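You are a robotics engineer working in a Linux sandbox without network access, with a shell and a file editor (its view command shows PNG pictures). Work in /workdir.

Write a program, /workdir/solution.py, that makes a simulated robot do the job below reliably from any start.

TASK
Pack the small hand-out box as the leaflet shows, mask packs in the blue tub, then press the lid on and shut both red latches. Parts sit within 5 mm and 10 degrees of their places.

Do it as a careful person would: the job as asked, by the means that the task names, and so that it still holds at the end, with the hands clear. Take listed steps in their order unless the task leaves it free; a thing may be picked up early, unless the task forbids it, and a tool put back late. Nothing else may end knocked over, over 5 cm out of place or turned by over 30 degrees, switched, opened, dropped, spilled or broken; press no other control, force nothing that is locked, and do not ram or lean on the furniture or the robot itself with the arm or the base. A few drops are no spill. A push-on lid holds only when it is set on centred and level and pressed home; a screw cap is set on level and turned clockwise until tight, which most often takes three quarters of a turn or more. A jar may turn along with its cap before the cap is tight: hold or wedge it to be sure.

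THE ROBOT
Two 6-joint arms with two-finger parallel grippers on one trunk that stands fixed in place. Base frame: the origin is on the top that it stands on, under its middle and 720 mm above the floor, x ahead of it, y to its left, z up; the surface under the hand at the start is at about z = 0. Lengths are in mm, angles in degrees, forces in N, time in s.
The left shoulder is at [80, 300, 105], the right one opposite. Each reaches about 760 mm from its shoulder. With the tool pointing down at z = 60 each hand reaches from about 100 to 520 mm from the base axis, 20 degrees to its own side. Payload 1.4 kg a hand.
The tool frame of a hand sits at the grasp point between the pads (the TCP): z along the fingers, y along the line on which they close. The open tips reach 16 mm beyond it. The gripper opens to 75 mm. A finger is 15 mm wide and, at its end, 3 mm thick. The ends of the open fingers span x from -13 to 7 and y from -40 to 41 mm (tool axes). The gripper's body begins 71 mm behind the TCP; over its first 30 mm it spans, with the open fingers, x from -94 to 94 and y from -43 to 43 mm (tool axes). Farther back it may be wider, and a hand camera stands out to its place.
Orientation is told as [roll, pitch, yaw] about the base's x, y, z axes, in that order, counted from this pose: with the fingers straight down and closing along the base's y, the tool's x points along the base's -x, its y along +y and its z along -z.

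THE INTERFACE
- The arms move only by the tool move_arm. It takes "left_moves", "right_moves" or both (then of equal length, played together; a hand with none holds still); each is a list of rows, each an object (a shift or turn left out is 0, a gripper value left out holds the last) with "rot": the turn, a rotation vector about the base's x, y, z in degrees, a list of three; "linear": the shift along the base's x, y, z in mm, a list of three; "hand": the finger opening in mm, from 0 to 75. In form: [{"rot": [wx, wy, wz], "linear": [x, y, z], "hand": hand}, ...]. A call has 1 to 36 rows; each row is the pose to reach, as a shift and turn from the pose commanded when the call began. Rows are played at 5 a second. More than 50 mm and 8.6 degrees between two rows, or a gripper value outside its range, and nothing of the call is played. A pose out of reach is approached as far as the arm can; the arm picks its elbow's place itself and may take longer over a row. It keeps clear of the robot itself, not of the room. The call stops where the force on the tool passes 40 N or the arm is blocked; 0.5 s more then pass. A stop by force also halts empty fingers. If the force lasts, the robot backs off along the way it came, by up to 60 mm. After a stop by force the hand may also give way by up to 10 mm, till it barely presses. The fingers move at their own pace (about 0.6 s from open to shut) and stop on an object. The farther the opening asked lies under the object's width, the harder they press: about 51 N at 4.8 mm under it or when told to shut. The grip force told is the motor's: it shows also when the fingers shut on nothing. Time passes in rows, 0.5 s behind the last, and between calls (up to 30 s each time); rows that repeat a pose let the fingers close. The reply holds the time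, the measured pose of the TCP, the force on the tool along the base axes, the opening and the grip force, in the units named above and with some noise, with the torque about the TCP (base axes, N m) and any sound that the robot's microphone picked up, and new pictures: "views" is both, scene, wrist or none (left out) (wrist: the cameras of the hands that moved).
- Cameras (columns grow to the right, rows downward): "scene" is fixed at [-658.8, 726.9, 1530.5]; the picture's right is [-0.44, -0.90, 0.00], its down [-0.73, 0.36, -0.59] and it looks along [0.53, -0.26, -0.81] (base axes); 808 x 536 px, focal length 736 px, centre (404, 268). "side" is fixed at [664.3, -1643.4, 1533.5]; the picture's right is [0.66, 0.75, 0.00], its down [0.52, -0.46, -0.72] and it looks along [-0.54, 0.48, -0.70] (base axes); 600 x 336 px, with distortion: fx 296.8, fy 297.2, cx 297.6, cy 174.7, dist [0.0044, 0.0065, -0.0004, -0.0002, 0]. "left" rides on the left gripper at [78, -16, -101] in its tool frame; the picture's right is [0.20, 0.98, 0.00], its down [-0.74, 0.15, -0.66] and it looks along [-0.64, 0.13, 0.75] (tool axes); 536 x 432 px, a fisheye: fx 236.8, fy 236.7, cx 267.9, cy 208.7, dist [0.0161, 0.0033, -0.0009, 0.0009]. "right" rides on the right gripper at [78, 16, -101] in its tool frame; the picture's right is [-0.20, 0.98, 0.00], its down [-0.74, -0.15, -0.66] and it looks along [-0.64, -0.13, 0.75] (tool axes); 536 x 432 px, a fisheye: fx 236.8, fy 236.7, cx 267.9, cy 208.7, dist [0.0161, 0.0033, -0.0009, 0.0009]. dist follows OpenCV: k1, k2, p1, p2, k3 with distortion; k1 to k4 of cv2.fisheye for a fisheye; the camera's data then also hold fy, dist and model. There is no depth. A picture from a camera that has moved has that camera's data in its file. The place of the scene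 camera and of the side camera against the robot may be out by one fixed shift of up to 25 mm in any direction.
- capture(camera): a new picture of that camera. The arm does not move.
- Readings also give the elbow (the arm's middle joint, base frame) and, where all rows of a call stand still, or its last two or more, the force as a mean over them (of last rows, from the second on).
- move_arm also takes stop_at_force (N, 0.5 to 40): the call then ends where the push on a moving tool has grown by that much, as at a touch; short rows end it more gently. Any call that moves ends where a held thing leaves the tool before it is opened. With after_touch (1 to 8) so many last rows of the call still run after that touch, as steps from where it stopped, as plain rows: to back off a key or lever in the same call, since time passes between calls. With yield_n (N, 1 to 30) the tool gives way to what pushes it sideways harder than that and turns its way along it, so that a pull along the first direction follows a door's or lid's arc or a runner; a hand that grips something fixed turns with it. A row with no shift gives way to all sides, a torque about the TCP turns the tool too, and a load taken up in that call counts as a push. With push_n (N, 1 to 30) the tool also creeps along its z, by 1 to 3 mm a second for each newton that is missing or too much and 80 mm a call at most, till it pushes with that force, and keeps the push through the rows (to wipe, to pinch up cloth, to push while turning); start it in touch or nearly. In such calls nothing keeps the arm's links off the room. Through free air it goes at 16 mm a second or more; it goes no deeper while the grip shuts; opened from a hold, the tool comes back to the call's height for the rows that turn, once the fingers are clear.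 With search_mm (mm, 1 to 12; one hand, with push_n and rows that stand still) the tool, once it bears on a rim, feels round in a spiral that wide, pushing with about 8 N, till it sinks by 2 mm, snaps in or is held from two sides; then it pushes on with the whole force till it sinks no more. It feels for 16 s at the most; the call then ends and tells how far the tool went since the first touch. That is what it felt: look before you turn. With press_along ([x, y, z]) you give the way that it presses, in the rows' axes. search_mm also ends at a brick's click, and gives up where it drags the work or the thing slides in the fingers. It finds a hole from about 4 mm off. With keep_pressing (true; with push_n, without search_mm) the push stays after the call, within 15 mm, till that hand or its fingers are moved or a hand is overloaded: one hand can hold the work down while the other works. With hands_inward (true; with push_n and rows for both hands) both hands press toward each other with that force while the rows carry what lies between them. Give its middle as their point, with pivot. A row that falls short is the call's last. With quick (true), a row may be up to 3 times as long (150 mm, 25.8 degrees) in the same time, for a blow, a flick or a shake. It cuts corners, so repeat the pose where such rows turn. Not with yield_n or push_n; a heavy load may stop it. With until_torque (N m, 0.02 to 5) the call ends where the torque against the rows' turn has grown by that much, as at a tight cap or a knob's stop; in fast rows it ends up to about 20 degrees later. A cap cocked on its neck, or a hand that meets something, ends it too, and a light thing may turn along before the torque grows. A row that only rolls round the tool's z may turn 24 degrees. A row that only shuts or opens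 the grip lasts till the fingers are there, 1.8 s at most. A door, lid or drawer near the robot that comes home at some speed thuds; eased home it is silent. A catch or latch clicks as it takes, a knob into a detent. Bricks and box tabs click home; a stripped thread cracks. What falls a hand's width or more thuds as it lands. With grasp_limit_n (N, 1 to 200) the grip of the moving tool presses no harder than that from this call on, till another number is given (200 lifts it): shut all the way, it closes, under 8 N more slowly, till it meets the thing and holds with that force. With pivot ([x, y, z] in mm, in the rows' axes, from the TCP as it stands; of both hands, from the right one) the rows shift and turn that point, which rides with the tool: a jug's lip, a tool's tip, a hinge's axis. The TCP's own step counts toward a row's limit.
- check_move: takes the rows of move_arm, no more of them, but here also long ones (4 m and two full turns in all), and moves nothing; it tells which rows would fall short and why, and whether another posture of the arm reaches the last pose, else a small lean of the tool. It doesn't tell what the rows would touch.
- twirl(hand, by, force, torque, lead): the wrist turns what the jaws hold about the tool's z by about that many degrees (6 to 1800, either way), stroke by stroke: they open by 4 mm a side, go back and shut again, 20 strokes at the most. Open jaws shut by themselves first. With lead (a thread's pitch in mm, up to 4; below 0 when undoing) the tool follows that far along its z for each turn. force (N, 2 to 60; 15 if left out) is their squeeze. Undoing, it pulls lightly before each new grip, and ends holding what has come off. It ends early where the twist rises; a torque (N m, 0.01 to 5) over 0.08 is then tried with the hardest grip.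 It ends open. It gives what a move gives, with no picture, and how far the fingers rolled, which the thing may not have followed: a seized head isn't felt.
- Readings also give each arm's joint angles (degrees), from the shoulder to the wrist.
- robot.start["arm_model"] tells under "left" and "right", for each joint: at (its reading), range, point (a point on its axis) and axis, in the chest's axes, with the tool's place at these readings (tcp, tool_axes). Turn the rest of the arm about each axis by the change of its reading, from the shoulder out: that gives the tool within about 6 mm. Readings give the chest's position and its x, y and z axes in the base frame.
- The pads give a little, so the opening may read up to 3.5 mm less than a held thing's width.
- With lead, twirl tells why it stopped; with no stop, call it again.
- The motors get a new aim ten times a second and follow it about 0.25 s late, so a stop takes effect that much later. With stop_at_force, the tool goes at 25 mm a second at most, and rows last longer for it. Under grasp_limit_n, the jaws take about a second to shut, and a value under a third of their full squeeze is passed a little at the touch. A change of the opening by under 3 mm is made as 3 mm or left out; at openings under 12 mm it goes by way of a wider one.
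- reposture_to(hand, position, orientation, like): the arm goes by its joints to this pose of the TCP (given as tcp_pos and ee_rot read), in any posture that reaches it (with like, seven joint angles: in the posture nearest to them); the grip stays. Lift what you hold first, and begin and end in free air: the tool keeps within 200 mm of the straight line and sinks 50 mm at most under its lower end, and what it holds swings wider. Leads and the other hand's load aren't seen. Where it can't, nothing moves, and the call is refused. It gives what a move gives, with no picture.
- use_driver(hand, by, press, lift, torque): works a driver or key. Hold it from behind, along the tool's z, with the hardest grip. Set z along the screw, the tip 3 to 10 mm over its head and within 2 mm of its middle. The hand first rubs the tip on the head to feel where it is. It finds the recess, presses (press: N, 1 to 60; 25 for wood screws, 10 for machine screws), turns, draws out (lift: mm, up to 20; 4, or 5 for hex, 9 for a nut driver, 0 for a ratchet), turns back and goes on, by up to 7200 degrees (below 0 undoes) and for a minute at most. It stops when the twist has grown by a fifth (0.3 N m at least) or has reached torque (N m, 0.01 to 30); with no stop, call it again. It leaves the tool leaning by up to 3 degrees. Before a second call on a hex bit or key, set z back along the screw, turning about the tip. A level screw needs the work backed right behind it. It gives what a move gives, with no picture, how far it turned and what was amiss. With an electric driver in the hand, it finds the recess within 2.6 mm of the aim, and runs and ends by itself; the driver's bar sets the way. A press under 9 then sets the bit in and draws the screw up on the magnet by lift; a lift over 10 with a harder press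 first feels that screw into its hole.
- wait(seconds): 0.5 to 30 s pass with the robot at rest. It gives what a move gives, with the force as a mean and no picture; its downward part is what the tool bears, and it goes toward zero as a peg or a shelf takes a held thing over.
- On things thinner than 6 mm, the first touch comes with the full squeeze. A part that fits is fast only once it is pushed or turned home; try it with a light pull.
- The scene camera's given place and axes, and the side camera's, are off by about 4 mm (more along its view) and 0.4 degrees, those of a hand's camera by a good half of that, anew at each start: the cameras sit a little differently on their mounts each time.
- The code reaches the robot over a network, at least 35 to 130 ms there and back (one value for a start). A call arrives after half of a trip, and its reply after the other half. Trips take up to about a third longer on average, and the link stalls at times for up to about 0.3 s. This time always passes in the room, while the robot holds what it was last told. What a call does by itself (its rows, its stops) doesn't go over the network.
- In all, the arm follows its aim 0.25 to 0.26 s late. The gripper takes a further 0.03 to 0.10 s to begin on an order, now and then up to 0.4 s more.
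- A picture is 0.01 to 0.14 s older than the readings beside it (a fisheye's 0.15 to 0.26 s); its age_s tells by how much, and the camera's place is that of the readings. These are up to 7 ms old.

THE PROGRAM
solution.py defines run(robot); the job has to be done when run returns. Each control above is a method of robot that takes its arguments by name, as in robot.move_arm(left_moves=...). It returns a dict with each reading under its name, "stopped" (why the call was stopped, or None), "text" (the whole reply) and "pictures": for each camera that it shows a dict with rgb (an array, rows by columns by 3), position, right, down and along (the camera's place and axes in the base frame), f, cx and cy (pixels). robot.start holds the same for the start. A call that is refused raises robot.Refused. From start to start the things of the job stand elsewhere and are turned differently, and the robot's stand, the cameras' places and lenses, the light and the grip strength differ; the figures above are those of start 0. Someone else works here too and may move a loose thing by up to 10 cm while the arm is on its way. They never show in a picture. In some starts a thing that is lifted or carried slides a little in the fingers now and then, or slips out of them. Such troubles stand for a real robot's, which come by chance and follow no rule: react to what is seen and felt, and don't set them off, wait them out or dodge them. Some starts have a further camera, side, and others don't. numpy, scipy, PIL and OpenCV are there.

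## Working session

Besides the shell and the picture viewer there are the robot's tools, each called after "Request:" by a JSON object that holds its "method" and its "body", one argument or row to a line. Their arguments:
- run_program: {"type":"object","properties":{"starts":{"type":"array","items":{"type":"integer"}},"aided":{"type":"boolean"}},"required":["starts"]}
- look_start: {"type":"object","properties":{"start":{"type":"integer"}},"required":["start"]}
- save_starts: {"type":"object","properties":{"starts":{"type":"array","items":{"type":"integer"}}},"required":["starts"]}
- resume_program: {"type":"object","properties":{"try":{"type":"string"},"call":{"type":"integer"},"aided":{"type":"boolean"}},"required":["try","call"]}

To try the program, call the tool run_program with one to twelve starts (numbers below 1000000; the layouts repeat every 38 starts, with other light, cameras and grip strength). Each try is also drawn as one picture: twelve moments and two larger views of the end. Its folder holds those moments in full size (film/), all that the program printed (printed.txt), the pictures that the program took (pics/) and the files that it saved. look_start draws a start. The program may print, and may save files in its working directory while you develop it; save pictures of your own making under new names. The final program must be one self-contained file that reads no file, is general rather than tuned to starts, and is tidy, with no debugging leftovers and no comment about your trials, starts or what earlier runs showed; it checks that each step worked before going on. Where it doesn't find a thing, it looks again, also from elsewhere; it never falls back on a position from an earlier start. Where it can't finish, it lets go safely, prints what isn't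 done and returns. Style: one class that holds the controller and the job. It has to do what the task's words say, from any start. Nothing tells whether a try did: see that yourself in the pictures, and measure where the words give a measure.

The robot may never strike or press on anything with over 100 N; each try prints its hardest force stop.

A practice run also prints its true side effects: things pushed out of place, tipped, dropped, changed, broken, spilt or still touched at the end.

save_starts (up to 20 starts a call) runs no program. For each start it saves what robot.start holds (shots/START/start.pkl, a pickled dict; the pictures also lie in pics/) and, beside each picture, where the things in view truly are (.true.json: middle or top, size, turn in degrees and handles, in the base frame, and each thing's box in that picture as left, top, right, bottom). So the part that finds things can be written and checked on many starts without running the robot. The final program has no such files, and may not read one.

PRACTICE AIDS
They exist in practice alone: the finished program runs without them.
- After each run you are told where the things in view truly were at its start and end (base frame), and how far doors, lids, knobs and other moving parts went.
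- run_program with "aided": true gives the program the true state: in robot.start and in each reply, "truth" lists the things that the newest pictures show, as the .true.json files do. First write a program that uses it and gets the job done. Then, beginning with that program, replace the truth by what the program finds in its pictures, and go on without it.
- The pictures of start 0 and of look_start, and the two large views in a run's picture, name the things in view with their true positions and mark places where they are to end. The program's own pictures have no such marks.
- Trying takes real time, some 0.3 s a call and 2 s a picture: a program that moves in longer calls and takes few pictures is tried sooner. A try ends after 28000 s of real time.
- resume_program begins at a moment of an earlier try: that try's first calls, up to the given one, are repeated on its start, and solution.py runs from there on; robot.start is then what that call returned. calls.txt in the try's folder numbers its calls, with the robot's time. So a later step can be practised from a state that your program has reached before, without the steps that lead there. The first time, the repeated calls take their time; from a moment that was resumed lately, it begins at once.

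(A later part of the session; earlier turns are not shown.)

```bash
cd /workdir/dev; cat plan.py
```

```text
from find import *

# ---------------------------------------------------------------- planning

# How far each kind goes straight down into its place.
ENTRY = {'tub': 50.0, 'mask': 46.0, 'wipes': 30.0, 'bottle': 30.0, 'lid': 14.0}
# The gap at each pad on the way to a thing and after letting it go.
OPEN, RELEASE = 7.0, 3.0
TIP = 16.5
# How far hand and load keep above all else on their way over the table.
HEADROOM = 16.0
# How far the hand may lean across its closing line when it takes a thing; the thing then tips to meet the pads.
LEANS = {'tub': (0, 12, 22, 32, 42), 'mask': (0, -12, 12, -22, 22, -32, 32), 'bottle': (0,), 'lid': (0, -10, 10)}
LEANS['wipes'] = LEANS['mask']
DRAG_LEANS = {'lid': (0, -12, 12, -24, 24, -34, 34, -44, 44), 'box': (0,)}
# The camera mast and the arms' feet.
FIXTURES = [slab(-51, 51, -51, 51, 0, 57), slab(-35, 35, -35, 35, 0, 96), slab(-90, 19, -19, 19, 0, 700)] + [
    b + (60, y, 0) for y in (-300, 300) for b in (slab(-40, 40, -105, 105, 0, 22), slab(-62, 62, -62, 62, 0, 160))]

# The room that the turning shoulders take, and the layer over the table in which things stand.
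SHOULDERS = [slab(-75, 75, -75, 75, 0, 220) + (60, y, 0) for y in (-300, 300)], np.eye(4)
LAYER = [slab(-900, 1100, -1200, 1200, 0, 85)], np.eye(4)
# Poses from which to take a closer look at something.
STATIONS = {hand: np.array([polar(hand, out, r, z, pitch, turn) for out in range(-70, 81, 15) for r in range(130, 490, 50)
                            for z in (140, 200) for pitch in (-40, -20, 0, 15) for turn in range(-100, 101, 50)]) for hand in SIDE}


class Grip:
    """A way to take a thing: the tool's pose G in the thing's frame, and the thickness between the pads. The hand comes
    from the thing's top, turned by R and then tilted about its closing line. The fingertips pass the point at by depth.
    A bar, which has no wall below it, is taken less deep when the hand leans."""

    def __init__(self, at, R, tilt, thickness, cost, depth, flip=0, bar=False):
        self.at, self.across, self.up, self.by_top = np.array(at, float), R[:, 1], R[:, 2], R[2, 2] > 0.9
        self.G = pose(at, R @ rz(flip) @ ry(tilt) @ DOWN) @ pose((0, 0, depth - TIP))
        self.tilt, self.thickness, self.cost, self.depth, self.bar = tilt, thickness, cost + (tilt / 30) ** 2, depth, bar

    def leaned(self, lean):
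        leaning = rotv(lean * np.cross(self.up, self.across))
        return pose(self.at, leaning) @ pose(-self.at) @ self.G @ pose((0, 0, -self.bar * min(abs(lean) / 4, 5)))

    def opening(self, lean, room=OPEN):
        if self.bar:
            return self.thickness + 2 * room
        return min((self.thickness + 2 * room + 2 * self.depth * abs(np.sin(np.radians(lean)))) / np.cos(np.radians(lean)), 75)


TILTS = np.arange(-42, 43, 7)
PACKS = {'mask': 18, 'wipes': 21}
GRIPS = {
    'bottle': [Grip((0, 0, 58), rz(0), t, 17.5, 0, 9.5) for t in TILTS],
    'lid': [Grip((x, 0, 31), rz(0), t, 18, abs(x) / 15, 13.5, bar=True) for t in TILTS for x in (0, -15, 15, -30, 30)],
    'box': [Grip((x, y, 70), rz(0), t, 6, abs(x) / 30, 10.5, f) for t in TILTS[::2] for f in (0, 180) for x in (0, -30, 30) for y in (-104, 104)],
    'tub': [Grip((54, y, 37), rz(-90), t, 3, abs(y) / 40, 10.5, f) for t in TILTS[1:-1] for f in (0, 180) for y in np.arange(-72, 73, 18)]
           + [Grip((x, 93, 37), rz(0), t, 3, 1 + abs(x) / 40, 10.5, f) for t in TILTS[1:-1] for f in (0, 180) for x in (0, -25, 25)],
    **{kind: [Grip((x, 0, 47), rz(0), t, thickness, (x / 25) ** 2, 11.5) for t in TILTS for x in (0, -17, 17, -32, 32)]
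       for kind, thickness in PACKS.items()},
}
# Ways to pick up what has fallen over, in sets of one thickness: a pack from its face, or from its bottom or end.
HOLDS = {
    'bottle': [[Grip((0, 0, 19), ry(90), t, 26, 0, 6, f) for t in TILTS[::2] for f in (0, 180)]],
    **{kind: [[Grip((x, 0, 28), rx(-90), t, 56, 1 - abs(x) / 30, 4.5, f) for t in TILTS[::2] for f in (0, 180) for x in (-28, -12, 12, 28)],
              [Grip(at, R, t, thickness, 0, 11.5, f) for t in TILTS[::2] for f in (0, 180)
               for at, R in (((-15, 0, 9), rx(180)), ((15, 0, 9), rx(180)), ((37, 0, 22), ry(90)))]] for kind, thickness in PACKS.items()},
}


def turns(kind):
    """The turns that leave a thing looking the same."""
    return np.array([flat(0, 0, a) for a in range(0, 360, {'bottle': 15, 'box': 360}.get(kind, 180))])


def slanted(place, end, angle, shift):
    """A pack's pose near its place, with one end (1 or -1) dipped by an angle and that end's lower corner shifted outward."""
    return place @ pose((end * (50 + shift), 0, 0), ry(end * angle)) @ pose((-end * 50, 0, 0))


def hand_points(width):
    """Points on the hand, each with the room that it wants."""
    along, back, thick = np.array(FINGER).T
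    points = []
    for z in (16.5, 10, 4, -2, -9, -16, -23, -30, -38, -46, -54, -70):
        b, t = np.interp(-z, -along, back), np.interp(-z, -along, thick)
        points += [(x, s * (width / 2 + y), z, max(0, -z / 14 - 1)) for x in np.linspace(7, b, 2 + int((7 - b) / 14))
                   for s in (1, -1) for y in ((0, t) if x in (7, b) else (t,))]
    points += [(x, y, -78, 8) for x in (-90, -65, -40, -15, 5) for y in (-40, 0, 40)]
    points += [(80, y, -103, 22) for y in (-14, 14)] + [(35, 0, -108, 20)] + [(-44, 0, z, 48) for z in (-120, -165)]
    return np.array(points, float)


def thing_points(thing, T):
    """Points round the bottom and the top of a thing at T."""
    low, high = thing.bounds
    V = corners(np.array([low, high if thing.kind != 'lid' else high * (1, 1, 0.3)]))
    parts = [spread(V, np.array([0, 2, 6, 4, 0]) + k, 14.0) for k in (0, 1)]
    P = np.vstack([V] + [V[a] + (V[b] - V[a]) * f for a, b, f in parts])
    return np.c_[apply(T, P), np.zeros(len(P))]


class Room:
    """Solids on the table as upright prisms. One that is as long as it is wide counts as round."""

    def __init__(self, placed, fixtures=FIXTURES):
        self.prisms = []
        for solids, T in [(fixtures, np.eye(4))] + placed:
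            axis = T[:3, np.argmin(np.abs(T[2, :2]) + (0, 0.2))]
            R = rz(np.degrees(np.arctan2(axis[1], axis[0])))
            for solid in solids:
                P = apply(T, corners(solid)) @ R
                half = np.ptp(P, axis=0)[:2] / 2
                radius = half.min() if np.ptp(half) < 1 else 0
                self.prisms.append((R[:2, :2], (P.max(0) + P.min(0))[:2] / 2, half - radius, radius, P[:, 2].max()))

    def clearance(self, Ts, points, enough=12.0):
        """For each pose, the least room that the points riding on it have."""
        P = carried(Ts, points)
        low = P[..., 2] - points[:, 3]
        lowest, span = low.min(1), (norm(points[:, :3]) + points[:, 3]).max() + enough
        out = np.minimum(lowest + 1, enough)
        for R, middle, half, radius, top in self.prisms:
            near = np.flatnonzero((lowest < top + enough) & (np.max(np.abs(Ts[:, :2, 3] @ R - middle) - half, 1) < span + radius))
            i, j = np.nonzero(low[near] < top + enough)
            if len(i):
                x, y = (np.abs(P[near[i], j, :2] @ R - middle) - half).T
                aside = np.where((x > 0) & (y > 0), np.hypot(x, y), np.maximum(x, y)) - radius - points[j, 3]
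                np.minimum.at(out, near[i], np.maximum(aside, low[near[i], j] - top))
        return out


class RoomRound(Room):
    """The room round a thing that is to be taken. Its own solids keep their shape however it is tilted."""

    def __init__(self, placed, solids, T):
        super().__init__(placed)
        self.own, self.T = Room([], solids), T

    def clearance(self, Ts, points, enough=12.0):
        out = super().clearance(Ts, points, enough)
        return np.minimum(out, self.own.clearance(inv(self.T) @ Ts, points, enough)) if self.own.prisms else out


def box_points(latches):
    """Points round the foot of the box and along its latches, which reach out so far from its middle."""
    V = rounded(150, 107, 14, 20, 6)
    a, b, f = spread(V, np.r_[:len(V), 0], 8.0)
    ends = [np.c_[np.full(8, x), np.linspace(-35, 35, 8), np.full(8, 56)] for x in (-latches, latches)]
    return np.pad(np.vstack([V[a] + (V[b] - V[a]) * f] + ends), ((0, 0), (0, 1)))


def leaflet_depth(Ts, points):
    """How deep the points come into the region where the leaflet stands."""
    P = carried(Ts, points)
    return np.max(np.minimum(P[..., 0] + points[:, 3] - 550 - 0.4 * P[..., 2], 200 - P[..., 1]), 1).clip(0)


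def shoulder_depth(hand, Ts, points):
    """How deep the points come into the margin that the robot keeps round the arm's own shoulder."""
    P = carried(Ts, points) - shoulder(hand)
    return np.max(np.minimum(78 - norm(P[..., :2]), 70 - P[..., 2]) + points[:, 3], 1).clip(0)


def finger_edges(R):
    """The four long edges of the closed fingers, held as R, from their tips up."""
    return np.array([[(x, s * thick, z) for z, back, thick in FINGER for x in [(7.5, back)[k]]] for k in (0, 1) for s in (1, -1)]) @ R.T


def overhang(R):
    """How far from upright the inner side of such fingers is near the tips. The more, the better it lifts a latch."""
    edges = finger_edges(R)
    low, high = [min(np.interp(edges[:, 0, 2].max() + z, edge[:, 2], edge[:, 0]) for edge in edges) for z in (3, 11)]
    return np.degrees(np.arctan2(high - low, 8))


def behind_latch(R, angle):
    """Where such fingers bear on a latch from outside when it stands at an angle; told from its hinge."""
    edges = finger_edges(R)
    points = np.vstack([corners(part) for part in LATCH]) @ ry(angle)
    past = np.interp(angle, (-12, 90), (9, 4))
    inner = edges[np.argsort([np.interp(edges[:, 0, 2].max() + past, edge[:, 2], edge[:, 0]) for edge in edges])[:2]]
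    height = points[-2, 2] - past - inner[:, 0, 2].mean()
    out = max(np.max(points[:, 0] - np.interp(points[:, 2] - height, edge[:, 2], edge[:, 0], left=99)) for edge in edges)
    return pose((out, -np.interp(points[-2, 2] - height, inner[0, :, 2], inner[:, :, 1].mean(0)), height), R)


def before_latch(R, rise):
    """Where such fingers pass by an open latch on their way down to it."""
    return pose((9 + min(rise, 20) * np.tan(np.radians(overhang(R))), 0, rise)) @ behind_latch(R, -12)


def on_latch(R, angle):
    """Where closed fingers, held as R, stand on a latch's lip; told from its hinge."""
    tip = corners(slab(-10, 7.5, -2.8, 2.8, TIP, TIP)) @ R.T
    lowest = np.average(tip, 0, np.exp(-tip[:, 2]))
    return pose(ry(-angle) @ (27.7, 0, 11.5) - lowest, R)


def attitudes(tilts, spins):
    """Ways to hold the hand at a latch: tilted to point inward, leaning along the hinge, and spun."""
    return [(tilt, lean, ry(tilt) @ rx(lean) @ rz(spin) @ DOWN) for tilt in tilts for lean in range(-45, 46, 15) for spin in spins]


# The ways to swing a latch up and to press it home: how awkward each is, and poses that the tool comes to.
SWINGS = [(((overhang(R) - 40) / 8) ** 2 + (lean / 40) ** 2, [before_latch(R, 0), before_latch(R, 25), behind_latch(R, 35), behind_latch(R, 85)])
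          for _, lean, R in attitudes(range(18, 55, 6), range(-90, 91, 30)) if 10 < overhang(R) < 46]
PRESSES = [(((tilt - 10) / 12) ** 2 + (lean / 16) ** 2, [on_latch(R, 82)]) for tilt, lean, R in attitudes(range(-16, 25, 8), (0, 90, -90, 180))]


class Carry:
    """One trip of a thing: who takes it and how, and where it goes. Both turns are of its like turns."""

    def __init__(self, cost=np.inf, hand=None, thing=None, grip=None, lean=0, turn=None, place=None, end_turn=None, drag=False):
        self.cost, self.hand, self.thing, self.grip, self.lean = cost, hand, thing, grip, lean
        self.turn, self.place, self.end_turn, self.drag = turn, place, end_turn, drag


def cheapest(carries):
    return min(carries, key=lambda carry: carry.cost, default=Carry())


class Planner(Finder):
    """A scene that can also work out how to carry its things."""

    def standing(self, *without):
        """What is in the hand's way. A pack in its slot gives way a little."""
        return [([b * (1, 0.75 if t.packed and t.kind in ('mask', 'wipes') else 1, 1) for b in t.solids + t.clear_solids], t.T)
                for t in self.things if not t.holder and t not in without]

    def readings(self, hand, Ts):
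        return ik(hand, inv(self.foot(hand)) @ Ts) - self.errors[hand][:6]

    def eased(self, hand, T):
        """T, with the tool pitched outward as far as the wrist needs it."""
        axis = unit(np.cross(T[:3, 3] - shoulder(hand), UP))
        tries = np.tile(T, (45, 1, 1))
        tries[:, :3, :3] = Rotation.from_rotvec(np.outer(np.arange(45), axis), degrees=True).as_matrix() @ T[:3, :3]
        q = self.readings(hand, tries)
        return tries[np.argmax(np.minimum(np.minimum(HIGH[3] - q[:, 3], q[:, 2] - LOW[2]), 3))]

    def aloft(self, hand, T, points):
        """T, raised until the points on the hand are clear of all that stands on the table."""
        top = max([75] + [t.top() for t in self.things if not t.holder])
        for _ in range(3):
            lowest = np.min(apply(T, points[:, :3])[:, 2] - points[:, 3])
            T = self.eased(hand, raised(T, max(top + HEADROOM - lowest, 0)))
        return T

    def climb(self, hand, T, points, least=0):
        """Poses from T straight up."""
        top = self.aloft(hand, raised(T, least), points)
        rises = np.linspace(0, top[2, 3] - T[2, 3], 2 + int((top[2, 3] - T[2, 3]) / 15))[1:-1]
        return [T] + [self.eased(hand, raised(T, rise)) for rise in rises] + [top]

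    def wall_depth(self, Ts, points):
        return np.max(carried(Ts, points)[..., 1] + points[:, 3] + 12 - self.wall, 1).clip(0)

    def trespass(self, Ts, points):
        """How badly the points on a hand, or the wrist over them, come too near the leaflet or the wall."""
        return leaflet_depth(Ts, points) + 8 * self.wall_depth(Ts, np.vstack([points, (-CRANK, 0, -HAND - WRIST, 88)]))

    def faults(self, Ts, points):
        """How much too near the points on a hand come to anything at each of the poses."""
        return self.trespass(Ts, points) + 4 * (12 - Room(self.standing() + [SHOULDERS]).clearance(Ts, points))

    def route(self, hand, start, goal, points, stops):
        """Tool poses from start to goal: up, across and down, drawing the hand in or out where the way asks for it.
        The more often the arm has been stopped on its way, the farther the hand is drawn in."""
        up, down = self.climb(hand, start, points), self.climb(hand, goal, points)[::-1]
        a, b = ik(hand, up[-1]), ik(hand, down[0])
        found = []
        for k, r in enumerate([(None, 380, 300, 220), (300, 220), (220,)][stops]):
            bend = 0 if r is None else (ik(hand, polar(hand, 0, r, 170, -10)) - (a + b) / 2) * (0, 1, 1, 1, 1, 0)
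            shares = np.linspace(0, 1, 3 + int(np.abs(b - a).max() / 6))[1:-1]
            way = np.array([self.aloft(hand, fk(hand, a + (b - a) * f + bend * np.sin(np.pi * f) ** 0.7), points) for f in shares])
            fault = self.faults(way, points).max()
< truncated lines 275-323 >
...ng, grip, lean):
        """How wide the fingers go to take a thing; less wide in the crowded box."""
        return grip.opening(lean, RELEASE + 0.5 if self.in_box(thing) and thing.middle()[2] < 55 else OPEN)

    def options(self, hand, kind, grips, places, room, use, width, straight, lean=0):
        """The cost of a visit for each of the places, the grips in use and the like turns."""
        S = turns(kind)
        cost = np.full((len(places), len(grips), len(S)), np.inf)
        if len(use):
            Ts = np.array(places)[:, None, None] @ S[None, None] @ np.array([grips[g].leaned(lean) for g in use])[None, :, None]
            cost[:, use] = self.visit_costs(hand, Ts, room, width, straight) + (grips is not GRIPS[kind]) * 30 * Ts[..., 2, 1] ** 2
        return cost

    def tipping(self, thing, grip, lean):
        """For each like turn, what it costs that a thing has to tip to meet the pads of a leaning hand."""
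        tipped = raised(thing.T @ turns(thing.kind) @ grip.leaned(lean) @ inv(grip.G), 3)
        cramped = Room(self.standing(thing)).clearance(tipped, thing_points(thing, np.eye(4))) < 0
        return (lean / 14) ** 2 + cramped * (thing.kind in PACKS) * abs(lean) / 4

    def takes(self, hand, thing, grips, leans, use=None):
        """For each of the grips: the cost of taking a thing where it is, with the best turn and lean."""
        kind, use = thing.kind, range(len(grips)) if use is None else use
        room = RoomRound(self.standing(thing), thing.solids if kind == 'tub' else thing.clear_solids, thing.T)
        cost = np.stack([self.options(hand, kind, grips, [thing.T], room, use, self.opening(thing, grips[0], lean), 25, lean)[0]
                         + self.tipping(thing, grips[0], lean) for lean in leans], 1)
        lean, turn = np.unravel_index(cost.reshape(len(grips), -1).argmin(1), cost.shape[1:])
        tries = thing.tries[hand]
        wary = tries * (1.5 + 2 * np.random.default_rng(tries).random(len(grips)))
        return cost.min((1, 2)) + wary + [g.cost for g in grips], turns(kind)[turn], np.array(leans)[lean]

    def puts(self, hand, thing, places, use=None, straight=None):
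        """For each place and grip: the cost of putting a thing there with the best turn, and that turn."""
        grips = GRIPS[thing.kind]
        cost = self.options(hand, thing.kind, grips, places, Room(self.standing(thing)), range(len(grips)) if use is None else use,
                            grips[0].thickness + 2 * RELEASE, ENTRY[thing.kind] if straight is None else straight)
        return cost.min(2), turns(thing.kind)[cost.argmin(2)]

    def pick_up(self, thing):
        """The cheapest way to get a thing into a hand, wherever it is to go then."""
        sets, leans = (HOLDS.get(thing.kind, []), (0, -9, 9)) if thing.fallen() else ([GRIPS[thing.kind]], LEANS[thing.kind])
        found = []
        for hand in SIDE:
            for grips in sets:
                take, starts, lean = self.takes(hand, thing, grips, leans)
                found += [Carry(take[g], hand, thing, grips[g], lean[g], starts[g]) for g in np.argsort(take)[:8] if take[g] < np.inf]
        for carry in found if thing.fallen() else []:
            carry.cost += self.handover(thing, carry.hand, inv(carry.grip.G), carry.grip.thickness).cost / 2
        return cheapest(found)

    def handover(self, thing, giver, held, thickness):
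        """Where in the air the other hand can best take by its top a thing that lies as held in the giver's, and how."""
        taker, kind, room = other(giver), thing.kind, Room([LAYER])
        attitudes = Rotation.from_euler('yxz', np.mgrid[-90:91:30, -90:91:30, 0:360:20].reshape(3, -1).T, degrees=True).as_matrix()
        poses = np.array([pose((x, y, 180), R) for x in (250, 320, 390) for y in (-60, 0, 60) for R in attitudes]) @ pose(-MIDDLE[kind])

        def visits(hand, tools, width):
            Ts = tools[:, None] @ np.array([np.eye(4), pose((0, 0, -80))])
            inward = (tools[:, 1, 3] - 170 * tools[:, 1, 2] - 44 * tools[:, 1, 0]) * -SIDE[hand]
            return self.visit_costs(hand, Ts, room, width, 0).max(1) + ramp(inward, -100, 60) * 4

        cost = visits(giver, poses @ inv(held), 75) + 2 * (1 - poses[:, 2, 2])
        cost += thing.tries[taker] * 2 * np.random.default_rng(thing.tries[taker]).random(len(cost))
        poses, cost = poses[np.argsort(cost)[:1500]], np.sort(cost)[:1500]
        theirs, found = hand_points(min(thickness + 14, 75)), []
        for grip in [grip for grip in GRIPS[kind] if grip.tilt in (-14, 0, 14)]:
            for S in turns(kind)[::3 if kind == 'bottle' else 1]:
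                mine = hand_points(grip.opening(0))
                apart = np.min(norm(apply(held @ S @ grip.G, mine[:, :3])[:, None] - theirs[:, :3]) - mine[:, 3:] - theirs[:, 3])
                if apart > 10:
                    total = cost + visits(taker, poses @ S @ grip.G, 40) + grip.cost + 30 / (apart - 5)
                    found.append(Carry(total.min(), taker, None, grip, 0, S, poses[np.argmin(total)]))
        return cheapest(found)

    def direct(self, things, places):
        """The cheapest way to carry one of the things to one of the places."""
        kind, found = things[0].kind, []
        for hand in SIDE:
            put, ends = self.puts(hand, things[0], places)
            for thing in things:
                take, starts, leans = self.takes(hand, thing, GRIPS[kind], LEANS[kind], np.flatnonzero(np.isfinite(put).any(0)))
                p, g = np.unravel_index(np.argmin(put + take), put.shape)
                found.append(Carry(put[p, g] + take[g], hand, thing, GRIPS[kind][g], leans[g], starts[g], places[p], ends[p, g]))
        return cheapest(found)

    def free(self, thing, Ts):
        """Which of the poses leave room on the table all round a thing."""
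        points = thing_points(thing, np.eye(4))
        points = np.vstack([points, points * (0.5, 0.5, 1, 1)])
        others = [(t.solids + [t.bounds], raised(t.T, 150)) for t in self.things if not t.holder and t is not thing]
        return Room(others + [SHOULDERS]).clearance(raised(Ts, 20), points, 20) - self.wall_depth(Ts, points) > 14

    def spots(self, thing):
        """Poses where a thing can be stood for a new grip: on the table and, for the tub, on the empty rack."""
        yaws = {'bottle': [0], 'tub': range(0, 180, 20), 'lid': range(0, 180, 20)}.get(thing.kind, range(0, 180, 30))
        spots = np.array([flat(x, self.wall - y, a) for x in range(130, 540, 40) for y in range(200, 1300, 40) for a in yaws])
        spots = spots[leaflet_depth(spots, thing_points(thing, np.eye(4))) == 0]
        spots = spots[self.free(thing, spots)]
        box = self.all('box')[0]
        spots = spots[np.argsort(norm(spots[:, :2, 3] - box.T[:2, 3]) + 0.3 * norm(spots[:, :2, 3] - thing.T[:2, 3]))][:600]
        spots = list(spots[np.random.default_rng(0).permutation(len(spots))[:150]])
        if thing.kind == 'tub' and not any(t.packed for t in self.things):
            spots += [box.T @ flat(14, 0, a, 28.2) for a in (70, 80, 90, 100, 110)]
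        return spots

    def aside(self, hand, thing, tool):
        """A pose in which to put a carried thing down on the table near by: upright if it is held by its top."""
        held, rest = thing.T, np.eye(4)
        if not thing.grip.by_top:
            rest = laid(thing.kind, pose(R=DOWN) @ pose(-thing.middle()) @ held)
        thing.T = tool @ held
        spots = np.array([spot @ S @ rest for spot in self.spots(thing) if spot[2, 3] == 0 for S in turns(thing.kind)])
        thing.T = held
        cost = self.visit_costs(hand, spots @ inv(held), Room(self.standing()), thing.grip.opening(0), 15) + 9 * ~self.free(thing, spots)
        return spots[np.argmin(cost + norm(spots[:, :2, 3] - tool[:2, 3]) / 150)]

    def drags(self, thing):
        """Poses to which a thing can be slid toward the arms."""
        ends = []
        for d in [(x, y, 0, 0, 0, a) for x in range(-280, -20, 50) for y in range(-150, 151, 50) for a in range(-60, 61, 20)]:
            way = np.array([nudge(thing.T, np.multiply(d, f)) for f in (0.3, 0.65, 1)])
            ends.append(way)
        ends = np.array(ends)
        return list(ends[self.free(thing, ends.reshape(-1, 4, 4)).reshape(-1, 3).all(1), 2])

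    def onward(self, thing, spots, places):
        """What it would cost to carry a thing on from each of the spots."""
        kind, cost = thing.kind, 25 + norm(np.array(spots)[:, :2, 3] - places[0][:2, 3]) / 30
        for hand in SIDE:
            put = self.puts(hand, thing, places)[0].min(0) + [g.cost for g in GRIPS[kind]]
            use = [g for g in np.argsort(put)[:14] if put[g] < np.inf]
            take = self.options(hand, kind, GRIPS[kind], spots, Room(self.standing(thing)), use, GRIPS[kind][0].opening(0), 25).min(2)
            cost = np.minimum(cost, (take + put).min(1))
        return cost

    def relay(self, thing, places):
        """The cheapest first trip of a way over a free spot."""
        kind, spots, found = thing.kind, self.spots(thing), []
        onward = self.onward(thing, spots, places) if spots else None
        for hand in SIDE if spots else []:
            take, starts, leans = self.takes(hand, thing, GRIPS[kind], LEANS[kind])
            put, ends = self.puts(hand, thing, spots, [g for g in np.argsort(take)[:24] if take[g] < np.inf], 15)
            total = put + take + onward[:, None]
            p, g = np.unravel_index(np.argmin(total), total.shape)
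            found.append(Carry(total[p, g], hand, thing, GRIPS[kind][g], leans[g], starts[g], spots[p], ends[p, g]))
        return cheapest(found)

    def draw_near(self, thing, places):
        """The cheapest way to draw a thing nearer over the table."""
        ends = np.array(self.drags(thing))
        if not len(ends):
            return Carry()
        return self.slide(thing, ends, self.onward(thing, ends, places) + np.array([norm(gap(T, thing.T)) for T in ends]) / 100)

    def slide(self, thing, ends, onward):
        """The cheapest way to slide a thing to one of the ends, each with its onward cost."""
        kind, found = thing.kind, []
        for hand in SIDE:
            take, starts, leans = self.takes(hand, thing, GRIPS[kind], DRAG_LEANS[kind])
            for g in [g for g in np.argsort(take)[:6] if take[g] < np.inf]:
                tools = ends @ starts[g] @ GRIPS[kind][g].leaned(leans[g])
                total = self.visit_costs(hand, tools, Room(self.standing(thing)), 35, 20) + onward + take[g] / 2
                p = np.argmin(total)
                found.append(Carry(total[p], hand, thing, GRIPS[kind][g], leans[g], starts[g], ends[p], starts[g], drag=True))
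        return cheapest(found)

    def choose(self, things, places):
        """The next trip that brings one of the things to one of the places, or nearer to it. What has fallen over is
        only picked up, and so is a thing that stands in the way of one that can't be got at."""
        standing = sorted([t for t in things if not t.fallen()], key=lambda t: norm(t.T[:2, 3] - places[0][:2, 3]))
        best, detour = self.direct(standing, places) if standing else Carry(), Carry()
        for thing in standing if best.cost > 11 else []:
            if detour.cost > 20:
                detour = cheapest([detour, self.relay(thing, places)] + [self.draw_near(thing, places) for _ in range(thing.kind == 'lid')])
        best = detour if detour.cost + 3 < best.cost else best
        if best.cost == np.inf:
            best = cheapest([self.pick_up(thing) for thing in things if thing.fallen()])
        if best.cost == np.inf:
            near = [t for t in self.things if t not in self.kit() + things and any(
                norm(t.middle() - thing.middle()) < norm(t.bounds[1] - MIDDLE[t.kind]) + 90 for thing in things)]
            best = cheapest([self.pick_up(thing) for thing in near])
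        return best

    def make_way(self):
        """The way to slide the empty box off an arm's foot, if it stands where the shoulder would meet the lid."""
        box, points = self.all('box')[0], box_points(193)
        depth = max(shoulder_depth(hand, box.T[None], points)[0] for hand in SIDE)
        if depth < 3 or self.kit() != [box] or sum(box.tries.values()) > 1:
            return None
        ends = np.array([pose((x, y, 0)) @ box.T for x in range(0, 31, 6) for y in range(-18, 19, 6)])
        clear = Room(self.standing(box) + [SHOULDERS]).clearance(ends, points)
        carry = self.slide(box, ends, np.where(clear > 3, norm(ends[:, :2, 3] - box.T[:2, 3]) / 3 - clear, np.inf))
        return carry if carry.cost < np.inf else None

    def latching(self, hinge):
        """What it costs to shut a latch, with the hand and its attitudes to swing the latch up and to press it home."""
        found = []
        for hand in SIDE:
            swing, press = [self.visit_costs(hand, hinge @ np.array([poses for _, poses in ways]), Room([]), 0, 12).max(1)
                            + [cost for cost, _ in ways] for ways in (SWINGS, PRESSES)]
            R, pressings = SWINGS[np.argmin(swing)][1][0][:3, :3], np.array([poses[0][:3, :3] for _, poses in PRESSES])
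            press += norm(vec(R.T @ pressings)) / 150
            found.append((swing.min() + press.min(), hand, R, pressings[np.argmin(press)]))
        return min(found, key=lambda plan: plan[0])

    def slides(self, lid, moves, latches):
        """Where the closed box gets to by those of the moves that keep it as clear of the fixtures and the leaflet as it is."""
        points = box_points(latches) - (0, 0, SEAT, 0)
        ways = np.array([[nudge(lid.T, np.multiply(move, share)) for share in np.linspace(0, 1, 7)] for move in moves])
        Ts = ways.reshape(-1, 4, 4)
        clear = (Room([]).clearance(Ts, points) - leaflet_depth(Ts, points)).reshape(len(ways), -1)
        return ways[clear.min(1) > min(clear[0, 0], 8) - 1, -1]

    def make_room(self, lid, latches):
        """The way to slide and turn the closed box, if one of the latches is hard to get at where it stands."""
        def cost(T):
            return sum(self.latching(T @ turn @ HINGE)[0] for turn in latches)

        if cost(lid.T) < 4.2 * len(latches):
            return None
        ends = self.slides(lid, [(x, y, 0, 0, 0, a) for x in (0, 25) for y in (-30, 0, 30) for a in range(-60, 61, 15)], 193)
        carry = self.slide(lid, ends, np.array([cost(T) + norm(gap(T, lid.T)) / 50 for T in ends]))
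        return carry if carry.cost < cost(lid.T) else None

    def bring_home(self, lid, home):
        """The way to slide the closed box back to where it stood."""
        moves = [gap(home, lid.T) + (x, 0, 0, 0, 0, a) for x in (0, 16) for a in (-10, 0, 10)]
        ends = self.slides(lid, [np.zeros(6)] + [np.multiply(move, share) for move in moves for share in (0.5, 1)], 178)
        return self.slide(lid, ends, np.array([norm(gap(T, home)) / 4 for T in ends]))
```

```bash
cd /workdir/dev; cat see.py | sed -n 1,483p
```

```text
from shapes import *

# ---------------------------------------------------------------- pictures

ROWS = 304
# How a colour stands out, told from a pixel's tones: red, green, blue and grey, each against its surroundings.
CONTRASTS = {GREY: lambda R, G, B, Y: Y, DARK: lambda R, G, B, Y: -Y, LIGHT: lambda R, G, B, Y: 3 * Y,
             BLUE: lambda R, G, B, Y: B - R, ORANGE: lambda R, G, B, Y: R - B, RED: lambda R, G, B, Y: R - G,
             GREEN: lambda R, G, B, Y: G - R - 2 * np.maximum(B - G, 0)}
# The brightness at which a pixel begins to count for a thing of each colour, and at which it counts in full.
SHADES = {GREEN: (0.15, 0.3), BLUE: (0.4, 0.6), DARK: (0.65, 0.45), ORANGE: (0.25, 0.45), RED: (-1, 0)}


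def hull(V, eye):
    """Those of the points V that make their outline as seen from eye, in order."""
    d = unit(V.mean(0) - eye)
    u = unit(np.cross(d, (0.31, 0.52, 0.8)))
    Q = (V - eye) @ np.column_stack([u, np.cross(d, u), d])
    order = cv2.convexHull((1000 * Q[:, :2] / np.maximum(Q[:, 2:], 1)).astype(np.float32), returnPoints=False).ravel()
    return np.r_[order, order[0]]


def spread(V, order, step):
    """Evenly spaced places along a polyline: the two ends of each one's segment and its share of it."""
    a, b = order[:-1], order[1:]
    length = norm(V[b] - V[a])
    run = np.r_[0, np.cumsum(length)]
    n = max(1, int(run[-1] / step))
    s = (np.arange(n) + 0.5) * run[-1] / n
    k = np.searchsorted(run, s) - 1
    return a[k], b[k], ((s - run[k]) / length[k])[:, None]


def sample(image, uv):
    uv = uv.astype(np.float32)
    if uv.ndim == 2:
        return sample(image, uv[:, None])[:, 0]
    return cv2.remap(image, uv[..., 0], uv[..., 1], cv2.INTER_LINEAR, borderMode=cv2.BORDER_CONSTANT)


def behind(eye, P, T, blocks, spare):
    """For each point and each of the blocks at T: whether the block hides it, with so much to spare."""
    start = apply(inv(T), eye)
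    ray = apply(inv(T), P) - start + 1e-6
    ends = (np.array(blocks)[None] - start) / ray[:, None, None]
    enter, leave = ends.min(2).max(2), ends.max(2).min(2)
    return (enter < leave) & (enter > 0) & (enter < (1 - spare / norm(ray))[:, None])


def ramp(x, low, high):
    return np.clip((x - low) / (high - low), 0, 1)


def stand_out(tones, colour):
    return CONTRASTS[colour](*np.moveaxis(tones, -1, 0))


class Shot:
    """A hand camera's picture: its lens, its colour maps and the arm's readings."""

    def __init__(self, hand, reply):
        pic = reply['pictures'][hand]
        self.hand, self.width = hand, reply[hand + '_width']
        self.q = ik(hand, read_pose(reply, hand))
        self.limbs = limbs(hand, read_pose(reply, hand))[:1] + limbs(other(hand), read_pose(reply, other(hand)))
        self.focal, self.centre = np.array([pic['f'], pic['fy']]), np.array([pic['cx'], pic['cy']])
        self.dist = np.r_[np.array(pic['dist'])[::-1], 1]
        self.rgb = pic['rgb'][:ROWS]
        self.slack = np.zeros(6)
        self.glare = cv2.blur(self.rgb[..., 1], (7, 7))
        self.T = self.tool = self.clear = self.light = self.tones = self.hues = None

    def pixels(self, Q):
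        r = np.hypot(Q[..., 0], Q[..., 1]) + 1e-9
        angle = np.arctan2(r, Q[..., 2])
        bent = angle * np.polyval(self.dist, np.minimum(angle * angle, 2.5))
        return Q[..., :2] * (bent / r)[..., None] * self.focal + self.centre

    def project(self, P):
        return self.pixels((P - self.T[:3, 3]) @ self.T[:3, :3])

    def sees(self, uv):
        return sample(self.clear, uv) > 0.9

    def paint(self, image, V, value):
        """Fills the outline of a convex body in an image."""
        a, b, f = spread(V, hull(V, self.T[:3, 3]), 2.0)
        cv2.fillPoly(image, [self.project(V[a] + (V[b] - V[a]) * f).astype(np.int32)], value)

    def mask_hand(self):
        """Marks the pixels that lie in the lens's circle and not on the hand."""
        hidden = np.zeros(self.rgb.shape[:2], np.uint8)
        for V in [finger(self.width, s, k) for s in (1, -1) for k in range(3)] + [corners(slab(-90, 10, -48, 48, -75, -60))]:
            self.paint(hidden, apply(self.tool, V), 1)
        clear = np.zeros_like(hidden)
        cv2.circle(clear, tuple(self.centre.astype(int)), 260, 1, -1)
        clear[:2] = clear[-2:] = 0
        self.clear = (clear * (1 - cv2.dilate(hidden, np.ones((9, 9), np.uint8)))).astype(np.float32)

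    def table_colours(self):
        x, y = np.meshgrid(np.arange(100, 520, 12.0), np.arange(-450, 600, 12.0))
        uv = self.project(np.c_[x.ravel(), y.ravel(), np.zeros(x.size)])
        uv = uv[self.sees(uv)]
        return sample(cv2.blur(self.rgb, (3, 3)), uv).astype(float) if len(uv) else np.zeros((0, 3))

    def develop(self, tint):
        """Contrast maps to find edges in, and maps of how much each pixel looks like each kind of thing."""
        image = cv2.GaussianBlur(self.rgb.astype(np.float32), (0, 0), 0.7) / tint.astype(np.float32)
        level = np.percentile(image.mean(2)[self.clear > 0], 75)
        R, G, B = cv2.split(image / np.float32(level))
        Y = self.light = (R + G + B) / 3
        near, wide = cv2.GaussianBlur(Y, (0, 0), 3) + 0.1, cv2.GaussianBlur(Y, (0, 0), 10) + 0.1
        self.tones = np.dstack([R / near, G / near, B / near, Y / wide])
        u, v = (R - G) / (Y + 0.05), (G - B) / (Y + 0.05)
        blue = ramp(-u, 0.08, 0.22) * ramp(-v, 0.03, 0.13)
        self.hues = {GREEN: ramp(-u, 0.15, 0.35) * ramp(v, 0, 0.12), BLUE: blue, DARK: blue,
                     ORANGE: ramp(u, 0.25, 0.45) * ramp(v, 0.17, 0.32), RED: ramp(R - G - Y / 10, 0.02, 0.1) * ramp(0.4 * u - v, 0.02, 0.08)}

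    def patch(self, colour):
        return self.hues[colour] * ramp(self.light, *SHADES[colour])

    def reds(self):
        """What is red, with the bright glints that lie in it."""
        spanned = cv2.morphologyEx(self.hues[RED], cv2.MORPH_CLOSE, cv2.getStructuringElement(cv2.MORPH_ELLIPSE, (49, 49)))
        return np.where(self.rgb[..., 0] > 225, spanned, self.hues[RED])

    def contrast(self, colour, uv, n, half, offsets):
        """How much each offset along n looks like the end of a patch of that colour or, with a half width, like a bright strip."""
        def at(o):
            return uv[:, None] + n[:, None] * o[..., None]

        def fall(o):
            inner, outer = sample(self.tones, at(o - 0.8)), sample(self.tones, at(o + 0.8))
            return stand_out(inner, colour) - stand_out(outer, colour), (inner - outer)[..., :3]

        offsets = np.broadcast_to(offsets, (len(uv), len(offsets)))
        if half.max() > 0:
            half = np.maximum(half, 1.2)[:, None]
            return np.sqrt(np.maximum(fall(offsets + half)[0], 0) * np.maximum(-fall(offsets - half)[0], 0))
        found, change = fall(offsets)
        if colour in (DARK, LIGHT):
            return np.maximum(found, 0)
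        return np.maximum(found, 0) + 0.35 * norm(change) * sample(self.hues[colour], at(offsets - 2.2))


# ---------------------------------------------------------------- what is where

# An arm's errors: joint zeros, shift and tilt of its foot, the camera's mount, sag, joint gains.
ARM_SPREAD = np.array([1, 1, 1.2, 4, 3, 2.5] + [15, 10, 10, 0.7, 0.8] + [2.6, 2.6, 2.6, 0.25, 0.25, 0.25] + [0.025, 0.05, 0.35]
                      + [0.006, 0.003, 0.006, 0.006, 0.006, 0.006])
ARM_MEAN = np.array([0, 0.7, -0.1, 0, 0, 0] + [2, 0, -2.5, 0, -0.75] + [0, 0, 0, 0, -0.1, 0] + [0.12, 0.08, 0.3]
                    + [0.001, 0, 0.003, 0.001, -0.007, -0.001])
# What changes in them from one posture to the next.
ARM_DRIFT = np.array([0.06, 0.06, 0.08, 0.15, 0.15, 0.15] + [0.4, 0.4, 0.3] + [0] * 17)
MOUNT = slice(11, 17)
NA = len(ARM_SPREAD)
SLACK = np.array([0.5, 0.5, 0.5, 0.15, 0.15, 0.15])
STANDING = np.array([12, 12, 0.3, 0.15, 0.15, 8])
EDGE_NOISE = 1.3
LARGE = ('tub', 'lid')


def joint_terms(q):
    """How each of the zeros, sags and gains bears on each joint."""
    lean, fore, pitch = np.radians([q[1], q[1] + q[2] - 90, q[1] + q[2] + q[3] - 180])
    wrist = -1.7 * np.sin(pitch)
    elbow = 4.9 * np.cos(fore - 0.24) + wrist
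    sag = np.zeros((6, 3))
    sag[1, 0], sag[2, 1], sag[3, 2] = 8.5 * np.sin(lean) + elbow - 8.5, elbow - 5, wrist
    return np.hstack([np.eye(6), np.zeros((6, 11)), sag, np.diag(q - (0, 25, 73, 80, 90, 0))])


def pivoted(T, about):
    """The nudges of T for shifts and for turns about a point, as columns."""
    A = np.eye(6)
    A[:3, 3:] = np.radians(np.cross(np.eye(3), T[:3, 3] - about)).T
    return A


class Thing:
    """Something of the job. T is its pose in the base frame, or in the tool frame of its holder."""

    def __init__(self, kind, T):
        self.kind, self.T = kind, T
        self.holder = self.grip = None
        self.packed = self.knocked = False
        self.marks, self.solids, self.clear_solids = MARKS[kind], SOLIDS[kind], CLEAR_SOLIDS.get(kind, [])
        self.bounds, self.tries = BOUNDS[kind], dict.fromkeys(SIDE, 0)

    def middle(self):
        return apply(self.T, MIDDLE[self.kind])

    def top(self):
        return apply(self.T, corners(self.bounds))[:, 2].max()

    def fallen(self):
        return self.T[2, 2] < 0.75

    def swings(self):
        """Whether it may turn between the pads. Small things only slide down, unless they have met something."""
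        return self.knocked or self.kind in LARGE

    def play(self):
        """How much it is likely to move between the pads from one look to the next."""
        return np.array((1.2, 0.2, 1.4, 0.3, 1.4, 0.3) if self.swings() else (0.25, 0.1, 1.4, 0.15, 0.5, 0.15))


class Scene:
    """One joint estimate of the arms' errors and the things' poses, fitted to edges in the pictures."""

    def __init__(self, start):
        self.errors = {hand: ARM_MEAN for hand in SIDE}
        self.mount, self.tint, self.greys = {}, {}, {hand: [] for hand in SIDE}
        for hand in SIDE:
            pic = start['pictures'][hand]
            axes = Rotation.from_matrix(np.column_stack([pic['right'], pic['down'], pic['along']])).as_matrix()
            self.mount[hand] = inv(read_pose(start, hand)) @ pose(pic['position'], axes)
        self.things, self.wall = [], 630
        self.cov = np.diag(np.tile(ARM_SPREAD, 2) ** 2)
        for hand in SIDE:
            A = np.zeros((3, 2 * NA))
            A[:, self.columns(hand)] = self.sensitivity(hand, ik(hand, polar(hand, 0, 340, 130)), np.eye(4))[:3]
            A[:, self.columns(hand)[MOUNT]] = 0
            self.cov = np.linalg.inv(np.linalg.inv(self.cov) + A.T @ A / 5.0 ** 2)

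    def columns(self, what):
        if isinstance(what, str):
            return NA * list(SIDE).index(what) + np.arange(NA)
        return 2 * NA + 6 * self.things.index(what) + np.arange(6)

    def add(self, kind, T, spread_=STANDING):
        thing = Thing(kind, T)
        self.things.append(thing)
        self.cov = np.pad(self.cov, (0, 6))
        self.doubt(thing, spread_)
        return thing

    def remove(self, thing):
        columns = self.columns(thing)
        self.cov = np.delete(np.delete(self.cov, columns, 0), columns, 1)
        self.things.remove(thing)

    def doubt(self, what, by, anew=False):
        columns = self.columns(what)
        if anew:
            self.cov[columns] = self.cov[:, columns] = 0
        self.cov[columns, columns] += np.square(by)

    def loosen(self, things, by, about):
        """Allows that the things have moved as one, by a shift and a turn about a point."""
        A = np.zeros((len(self.cov), 6))
        for thing in things:
            A[self.columns(thing)] = pivoted(thing.T, about)
        self.cov = self.cov + (A * np.square(by)) @ A.T

    def tie(self, thing, frame, place):
        """A thing stands at a place on a frame: it is as level as that, and from now on it moves with the frame."""
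        thing.T = nudge(place, np.clip(gap(thing.T, place), -3, 3) * (1, 1, 0, 0, 0, 1))
        A = np.eye(len(self.cov))
        A[self.columns(thing)] = pivoted(thing.T, frame.T[:3, 3]) @ A[self.columns(frame)]
        self.cov = A @ self.cov @ A.T
        self.doubt(thing, (1, 1, 0.3, 0.4, 0.3, 0.7))

    def foot(self, hand):
        e, at = self.errors[hand], pose(shoulder(hand))
        return nudge(at, np.r_[e[6:11], 0]) @ inv(at)

    def true_pose(self, hand, q):
        """Where the tool really is when its joints read q."""
        return self.foot(hand) @ fk(hand, q + joint_terms(q) @ self.errors[hand])

    def joints_for(self, hand, T):
        """What the joints read when the tool really is at T."""
        true = ik(hand, inv(self.foot(hand)) @ T)
        return true - joint_terms(true - self.errors[hand][:6]) @ self.errors[hand]

    def sensitivity(self, hand, q, mount):
        """The nudge of a frame on the tool for each of the arm's errors."""
        terms = joint_terms(q)
        points, axes, tool = chain(hand, q + terms @ self.errors[hand])
        at, R = apply(tool, mount[:3, 3]), tool[:3, :3]
        A = np.vstack([np.radians(np.cross(axes, at - points)).T, axes.T]) @ terms
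        A[:3, 6:9], A[3:5, 9:11] = np.eye(3), np.eye(2)
        A[:3, 9:11] = np.radians(np.cross(np.eye(3)[:2], at - points[0])).T
        A[:3, 11:14] = A[3:, 14:17] = R
        return A

    def aim(self, shot):
        shot.tool = nudge(self.true_pose(shot.hand, shot.q), shot.slack)
        shot.T = shot.tool @ nudge(self.mount[shot.hand], self.errors[shot.hand][MOUNT])

    def shot(self, hand, reply):
        shot = Shot(hand, reply)
        self.aim(shot)
        shot.mask_hand()
        colours = shot.table_colours()
        colours = colours[(colours.min(1) > 50) & (colours.max(1) < 250)]
        self.greys[hand].append(colours[::4] / colours[::4].mean(1, keepdims=True))
        greys = np.vstack(self.greys[hand][:12])
        shot.develop(np.median(greys, 0) if len(greys) > 30 else np.ones(3))
        return shot

    def place(self, thing, shot):
        return shot.tool @ thing.T if thing.holder else thing.T

    def hidden(self, shot, P, owner):
        """Which of the points lie behind an arm or a thing. Each is on the thing that owner tells.
        The clear box hides what stands behind it, but not what is in it."""
        eye = shot.T[:3, 3]
        out = np.any([behind(eye, P, T, blocks, 1).any(1) for T, blocks in shot.limbs], 0)
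        for k, thing in enumerate(self.things):
            if thing.holder in (None, shot.hand):
                T = self.place(thing, shot)
                covered = behind(eye, P, T, thing.solids + thing.clear_solids, np.where(owner == k, 12, 1))
                within = np.all(np.abs(apply(inv(T), P))[:, :2] < thing.bounds[1, :2], 1) & (thing.kind == 'box')
                covered[(owner == k) | within, len(thing.solids):] = False
                out |= covered.any(1)
        return out

    def edges(self, shot, things):
        """Points along the things' marks that the shot can show, with the direction across each mark."""
        eye, parts = shot.T[:3, 3], []
        for thing in things:
            T = self.place(thing, shot)
            local = apply(inv(T), eye)
            if thing.holder not in (None, shot.hand) or norm(local) > (800 if thing.kind == 'box' else 650):
                continue
            for k, (colour, half, V, facing) in enumerate(thing.marks):
                if half < 0 and shot.width > 1:
                    continue
                order = np.arange(len(V)) if half else hull(V, local)
                a, b, f = spread(V, order, 3.0 if colour == ORANGE or half < 0 else 6.0)
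                P = V[a] + (V[b] - V[a]) * f
                across = unit(np.cross(V[b] - V[a], P - local))
                if np.sum(across * (P - V.mean(0))) < 0:
                    across = -across
                part = np.c_[P, apply(T, P), across @ T[:3, :3].T,
                             np.tile((self.things.index(thing), colour, half, k), (len(P), 1)), a, b, f]
                parts.append(part[np.sum(unit(P * facing) * unit(local - P), 1) > 0.36] if facing else part)
        E = np.vstack(parts) if parts else np.zeros((0, 16))
        if len(E):
            uv = shot.project(E[:, 3:6])
            washed_out = np.isin(E[:, 10], (GREY, LIGHT)) & (sample(shot.glare, uv) > 246)
            E = E[shot.sees(uv) & ~washed_out | (E[:, 11] < 0)]
        if len(E):
            E = E[~self.hidden(shot, E[:, 3:6], E[:, 9])]
        uv = shot.project(E[:, 3:6])
        step = shot.project(E[:, 3:6] + E[:, 6:9]) - uv
        return dict(local=E[:, :3], P=E[:, 3:6], across=E[:, 6:9], owner=E[:, 9].astype(int), colour=E[:, 10].astype(int),
                    uv=uv, n=unit(step), scale=norm(step), half=E[:, 11] * norm(step), mark=E[:, 12].astype(int), abf=E[:, 13:])

    def responses(self, shot, e, offsets):
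        out = np.zeros((len(e['uv']), len(offsets)), np.float32)
        for colour, strip in set(zip(e['colour'], e['half'] > 0)):
            k = (e['colour'] == colour) & ((e['half'] > 0) == strip)
            out[k] = shot.contrast(colour, e['uv'][k], e['n'][k], e['half'][k], offsets)
        return out

    def measure(self, shot, things, reach):
        """Each edge point with how far off the picture shows it (pixels) and how clearly."""
        e = self.edges(shot, things)
        offsets = np.arange(-reach, reach + 0.1, 0.5)
        found = self.responses(shot, e, offsets)
        rows, last = np.arange(len(found)), len(offsets) - 2
        k = np.clip(np.argmax(found * np.exp(-(offsets / reach) ** 2), 1), 1, last)
        for _ in range(2):
            k = np.clip(k + np.sign(found[rows, k + 1] - found[rows, k]).clip(0).astype(int) - (found[rows, k - 1] > found[rows, k]), 1, last)
        a, b, c = found[rows, k - 1], found[rows, k], found[rows, k + 1]
        e['off'] = offsets[k] + 0.5 * np.clip(0.5 * (a - c) / np.minimum(a - 2 * b + c, -1e-6), -1, 1)
        e['clarity'] = ramp(b, 0.025, np.where(e['colour'] == GREY, 0.08, 0.16)) * (b >= np.maximum(a, c))
        e['good'] = e['clarity'] * ramp(np.abs(e['off']) / np.maximum(e['scale'], 1.2), 1.6, 0.8)
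        return e

    def slopes(self, e, about):
        """Pixels that each edge point moves across its mark for a nudge about a point."""
        g = e['across'] * e['scale'][:, None]
        return np.hstack([g, np.radians(np.cross(e['P'] - about, g))])

    def jacobian(self, shot, e):
        """Pixels that each edge point moves for each unknown; the last six columns are for the shot's own slack."""
        J = np.zeros((len(e['uv']), len(self.cov) + 6))
        arm = self.columns(shot.hand)
        J[:, arm] = -self.slopes(e, shot.T[:3, 3]) @ self.sensitivity(shot.hand, shot.q, self.mount[shot.hand])
        J[:, -6:] = -self.slopes(e, shot.tool[:3, 3])
        for owner in np.unique(e['owner']):
            thing, k = self.things[owner], np.flatnonzero(e['owner'] == owner)
            slopes = self.slopes(e, self.place(thing, shot)[:3, 3])[k]
            if thing.holder:
                slopes = (slopes.reshape(-1, 3) @ shot.tool[:3, :3]).reshape(-1, 6)
                J[np.ix_(k, np.setdiff1d(np.arange(J.shape[1]), arm[MOUNT]))] = 0
            J[np.ix_(k, self.columns(thing))] = slopes
        return J

    def shift(self, step):
        for hand in SIDE:
            self.errors[hand] = self.errors[hand] + step[self.columns(hand)]
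        for thing in self.things:
            thing.T = nudge(thing.T, step[self.columns(thing)])

    def state(self):
        return dict(self.errors), list(self.things), [thing.T for thing in self.things], self.cov.copy()

    def restore(self, state):
        self.errors, self.things, self.cov = dict(state[0]), list(state[1]), state[3].copy()
        for thing, T in zip(self.things, state[2]):
            thing.T = T

    def seek(self, shots, things):
        """Searches all that is still in doubt for the best match with the pictures, and goes there."""
        offsets, found, J = np.arange(-40, 40.1, 0.5), [], []
        for shot in shots:
            self.aim(shot)
            e = self.edges(shot, things)
            found += list(np.minimum(self.responses(shot, e, offsets), np.where(e['colour'] == GREY, 0.15, 0.4)[:, None]))
            J += list(self.jacobian(shot, e)[:, :-6])
        if len(found) < 12:
            return
        found = cv2.GaussianBlur(np.array(found), (0, 1), 2.5)
        found[:, [0, -1]] = 0
        L = np.linalg.cholesky(self.cov)
        A = J @ L
        V = np.linalg.eigh(A.T @ A)[1][:, -8:]
        rng, rows, moves = np.random.default_rng(0), np.arange(len(found)), (A @ V).T

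        def cost(tries):
            at = np.clip(np.round(2 * (tries @ moves - offsets[0])).astype(int), 0, len(offsets) - 1)
            return 0.05 * np.sum(tries ** 2, 1) - found[rows, at].sum(1)

        tries = np.vstack([np.zeros(8), rng.normal(size=(5000, 8))])
        for width in 0.55 ** np.arange(1, 8):
            best = tries[np.argsort(np.concatenate([cost(part) for part in np.array_split(tries, 20)]))[:40]]
            tries = np.vstack([best, best[rng.integers(0, 40, 1500)] + rng.normal(size=(1500, 8)) * width])
        self.shift(L @ V @ best[0])
        for shot in shots:
            self.aim(shot)

    def fit(self, shots, things, reaches=(5, 4, 3, 3), keep=True):
        """Draws the estimate toward the pictures. With keep, what they tell is also counted as known from now on."""
        prior = np.linalg.inv(self.cov)
        n = len(prior)
        moved = np.concatenate([np.zeros(n)] + [shot.slack for shot in shots])
        for reach in reaches:
            H = np.zeros((len(moved), len(moved)))
            H[:n, :n], H[n:, n:] = prior, np.diag(np.tile(SLACK, len(shots)) ** -2)
            pull = -H @ moved
            for i, shot in enumerate(shots):
                self.aim(shot)
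                e = shot.e = self.measure(shot, things, reach)
                J, k = self.jacobian(shot, e), np.r_[:n, n + 6 * i + np.arange(6)]
                weight = e['w'] = e['clarity'] / (1 + (e['off'] / (0.45 * reach)) ** 2) ** 2 / EDGE_NOISE ** 2
                H[np.ix_(k, k)] += J.T @ (J * weight[:, None])
                pull[k] += J.T @ (weight * e['off'])
            step = np.linalg.solve(H, pull)
            moved += step
            self.shift(step)
            for i, shot in enumerate(shots):
                shot.slack = moved[n + 6 * i:n + 6 * i + 6].copy()
                self.aim(shot)
        if keep:
            self.cov = np.linalg.inv(H)[:n, :n]

    def support(self, shots, thing):
        """The share of a thing's edge points that the pictures bear out, and how many of them they could show."""
        found = [self.measure(shot, [thing], 3) for shot in shots]
        good = np.concatenate([e['good'] for e in found])
        return good.sum() / max(len(good), 1), len(good)

    def snap(self, shots, thing, axes, reaches=(8, 5, 3, 3)):
        """Draws one thing alone toward the pictures. The columns of axes are the nudges that it may take, each as large
        as is likely. Returns how much the pictures speak for the pose that it comes to."""
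        moved = np.zeros(axes.shape[1])
        for reach in reaches:
            H, pull, evidence = np.eye(len(moved)), -moved, 0
            for shot in shots:
                e = self.measure(shot, [thing], reach)
                J = self.slopes(e, self.place(thing, shot)[:3, 3])
                J = (J.reshape(-1, 3) @ (shot.tool[:3, :3] if thing.holder else np.eye(3))).reshape(-1, 6) @ axes
                weight = e['clarity'] / (1 + (e['off'] / (0.45 * reach)) ** 2) ** 2 / EDGE_NOISE ** 2
                H, pull = H + J.T @ (J * weight[:, None]), pull + J.T @ (weight * e['off'])
                evidence += np.sum((e['good'] - 0.45) * np.minimum(e['scale'], 1.5))
            step = np.linalg.solve(H, pull)
            moved, thing.T = moved + step, nudge(thing.T, axes @ step)
        return evidence - 0.5 * moved @ moved
```

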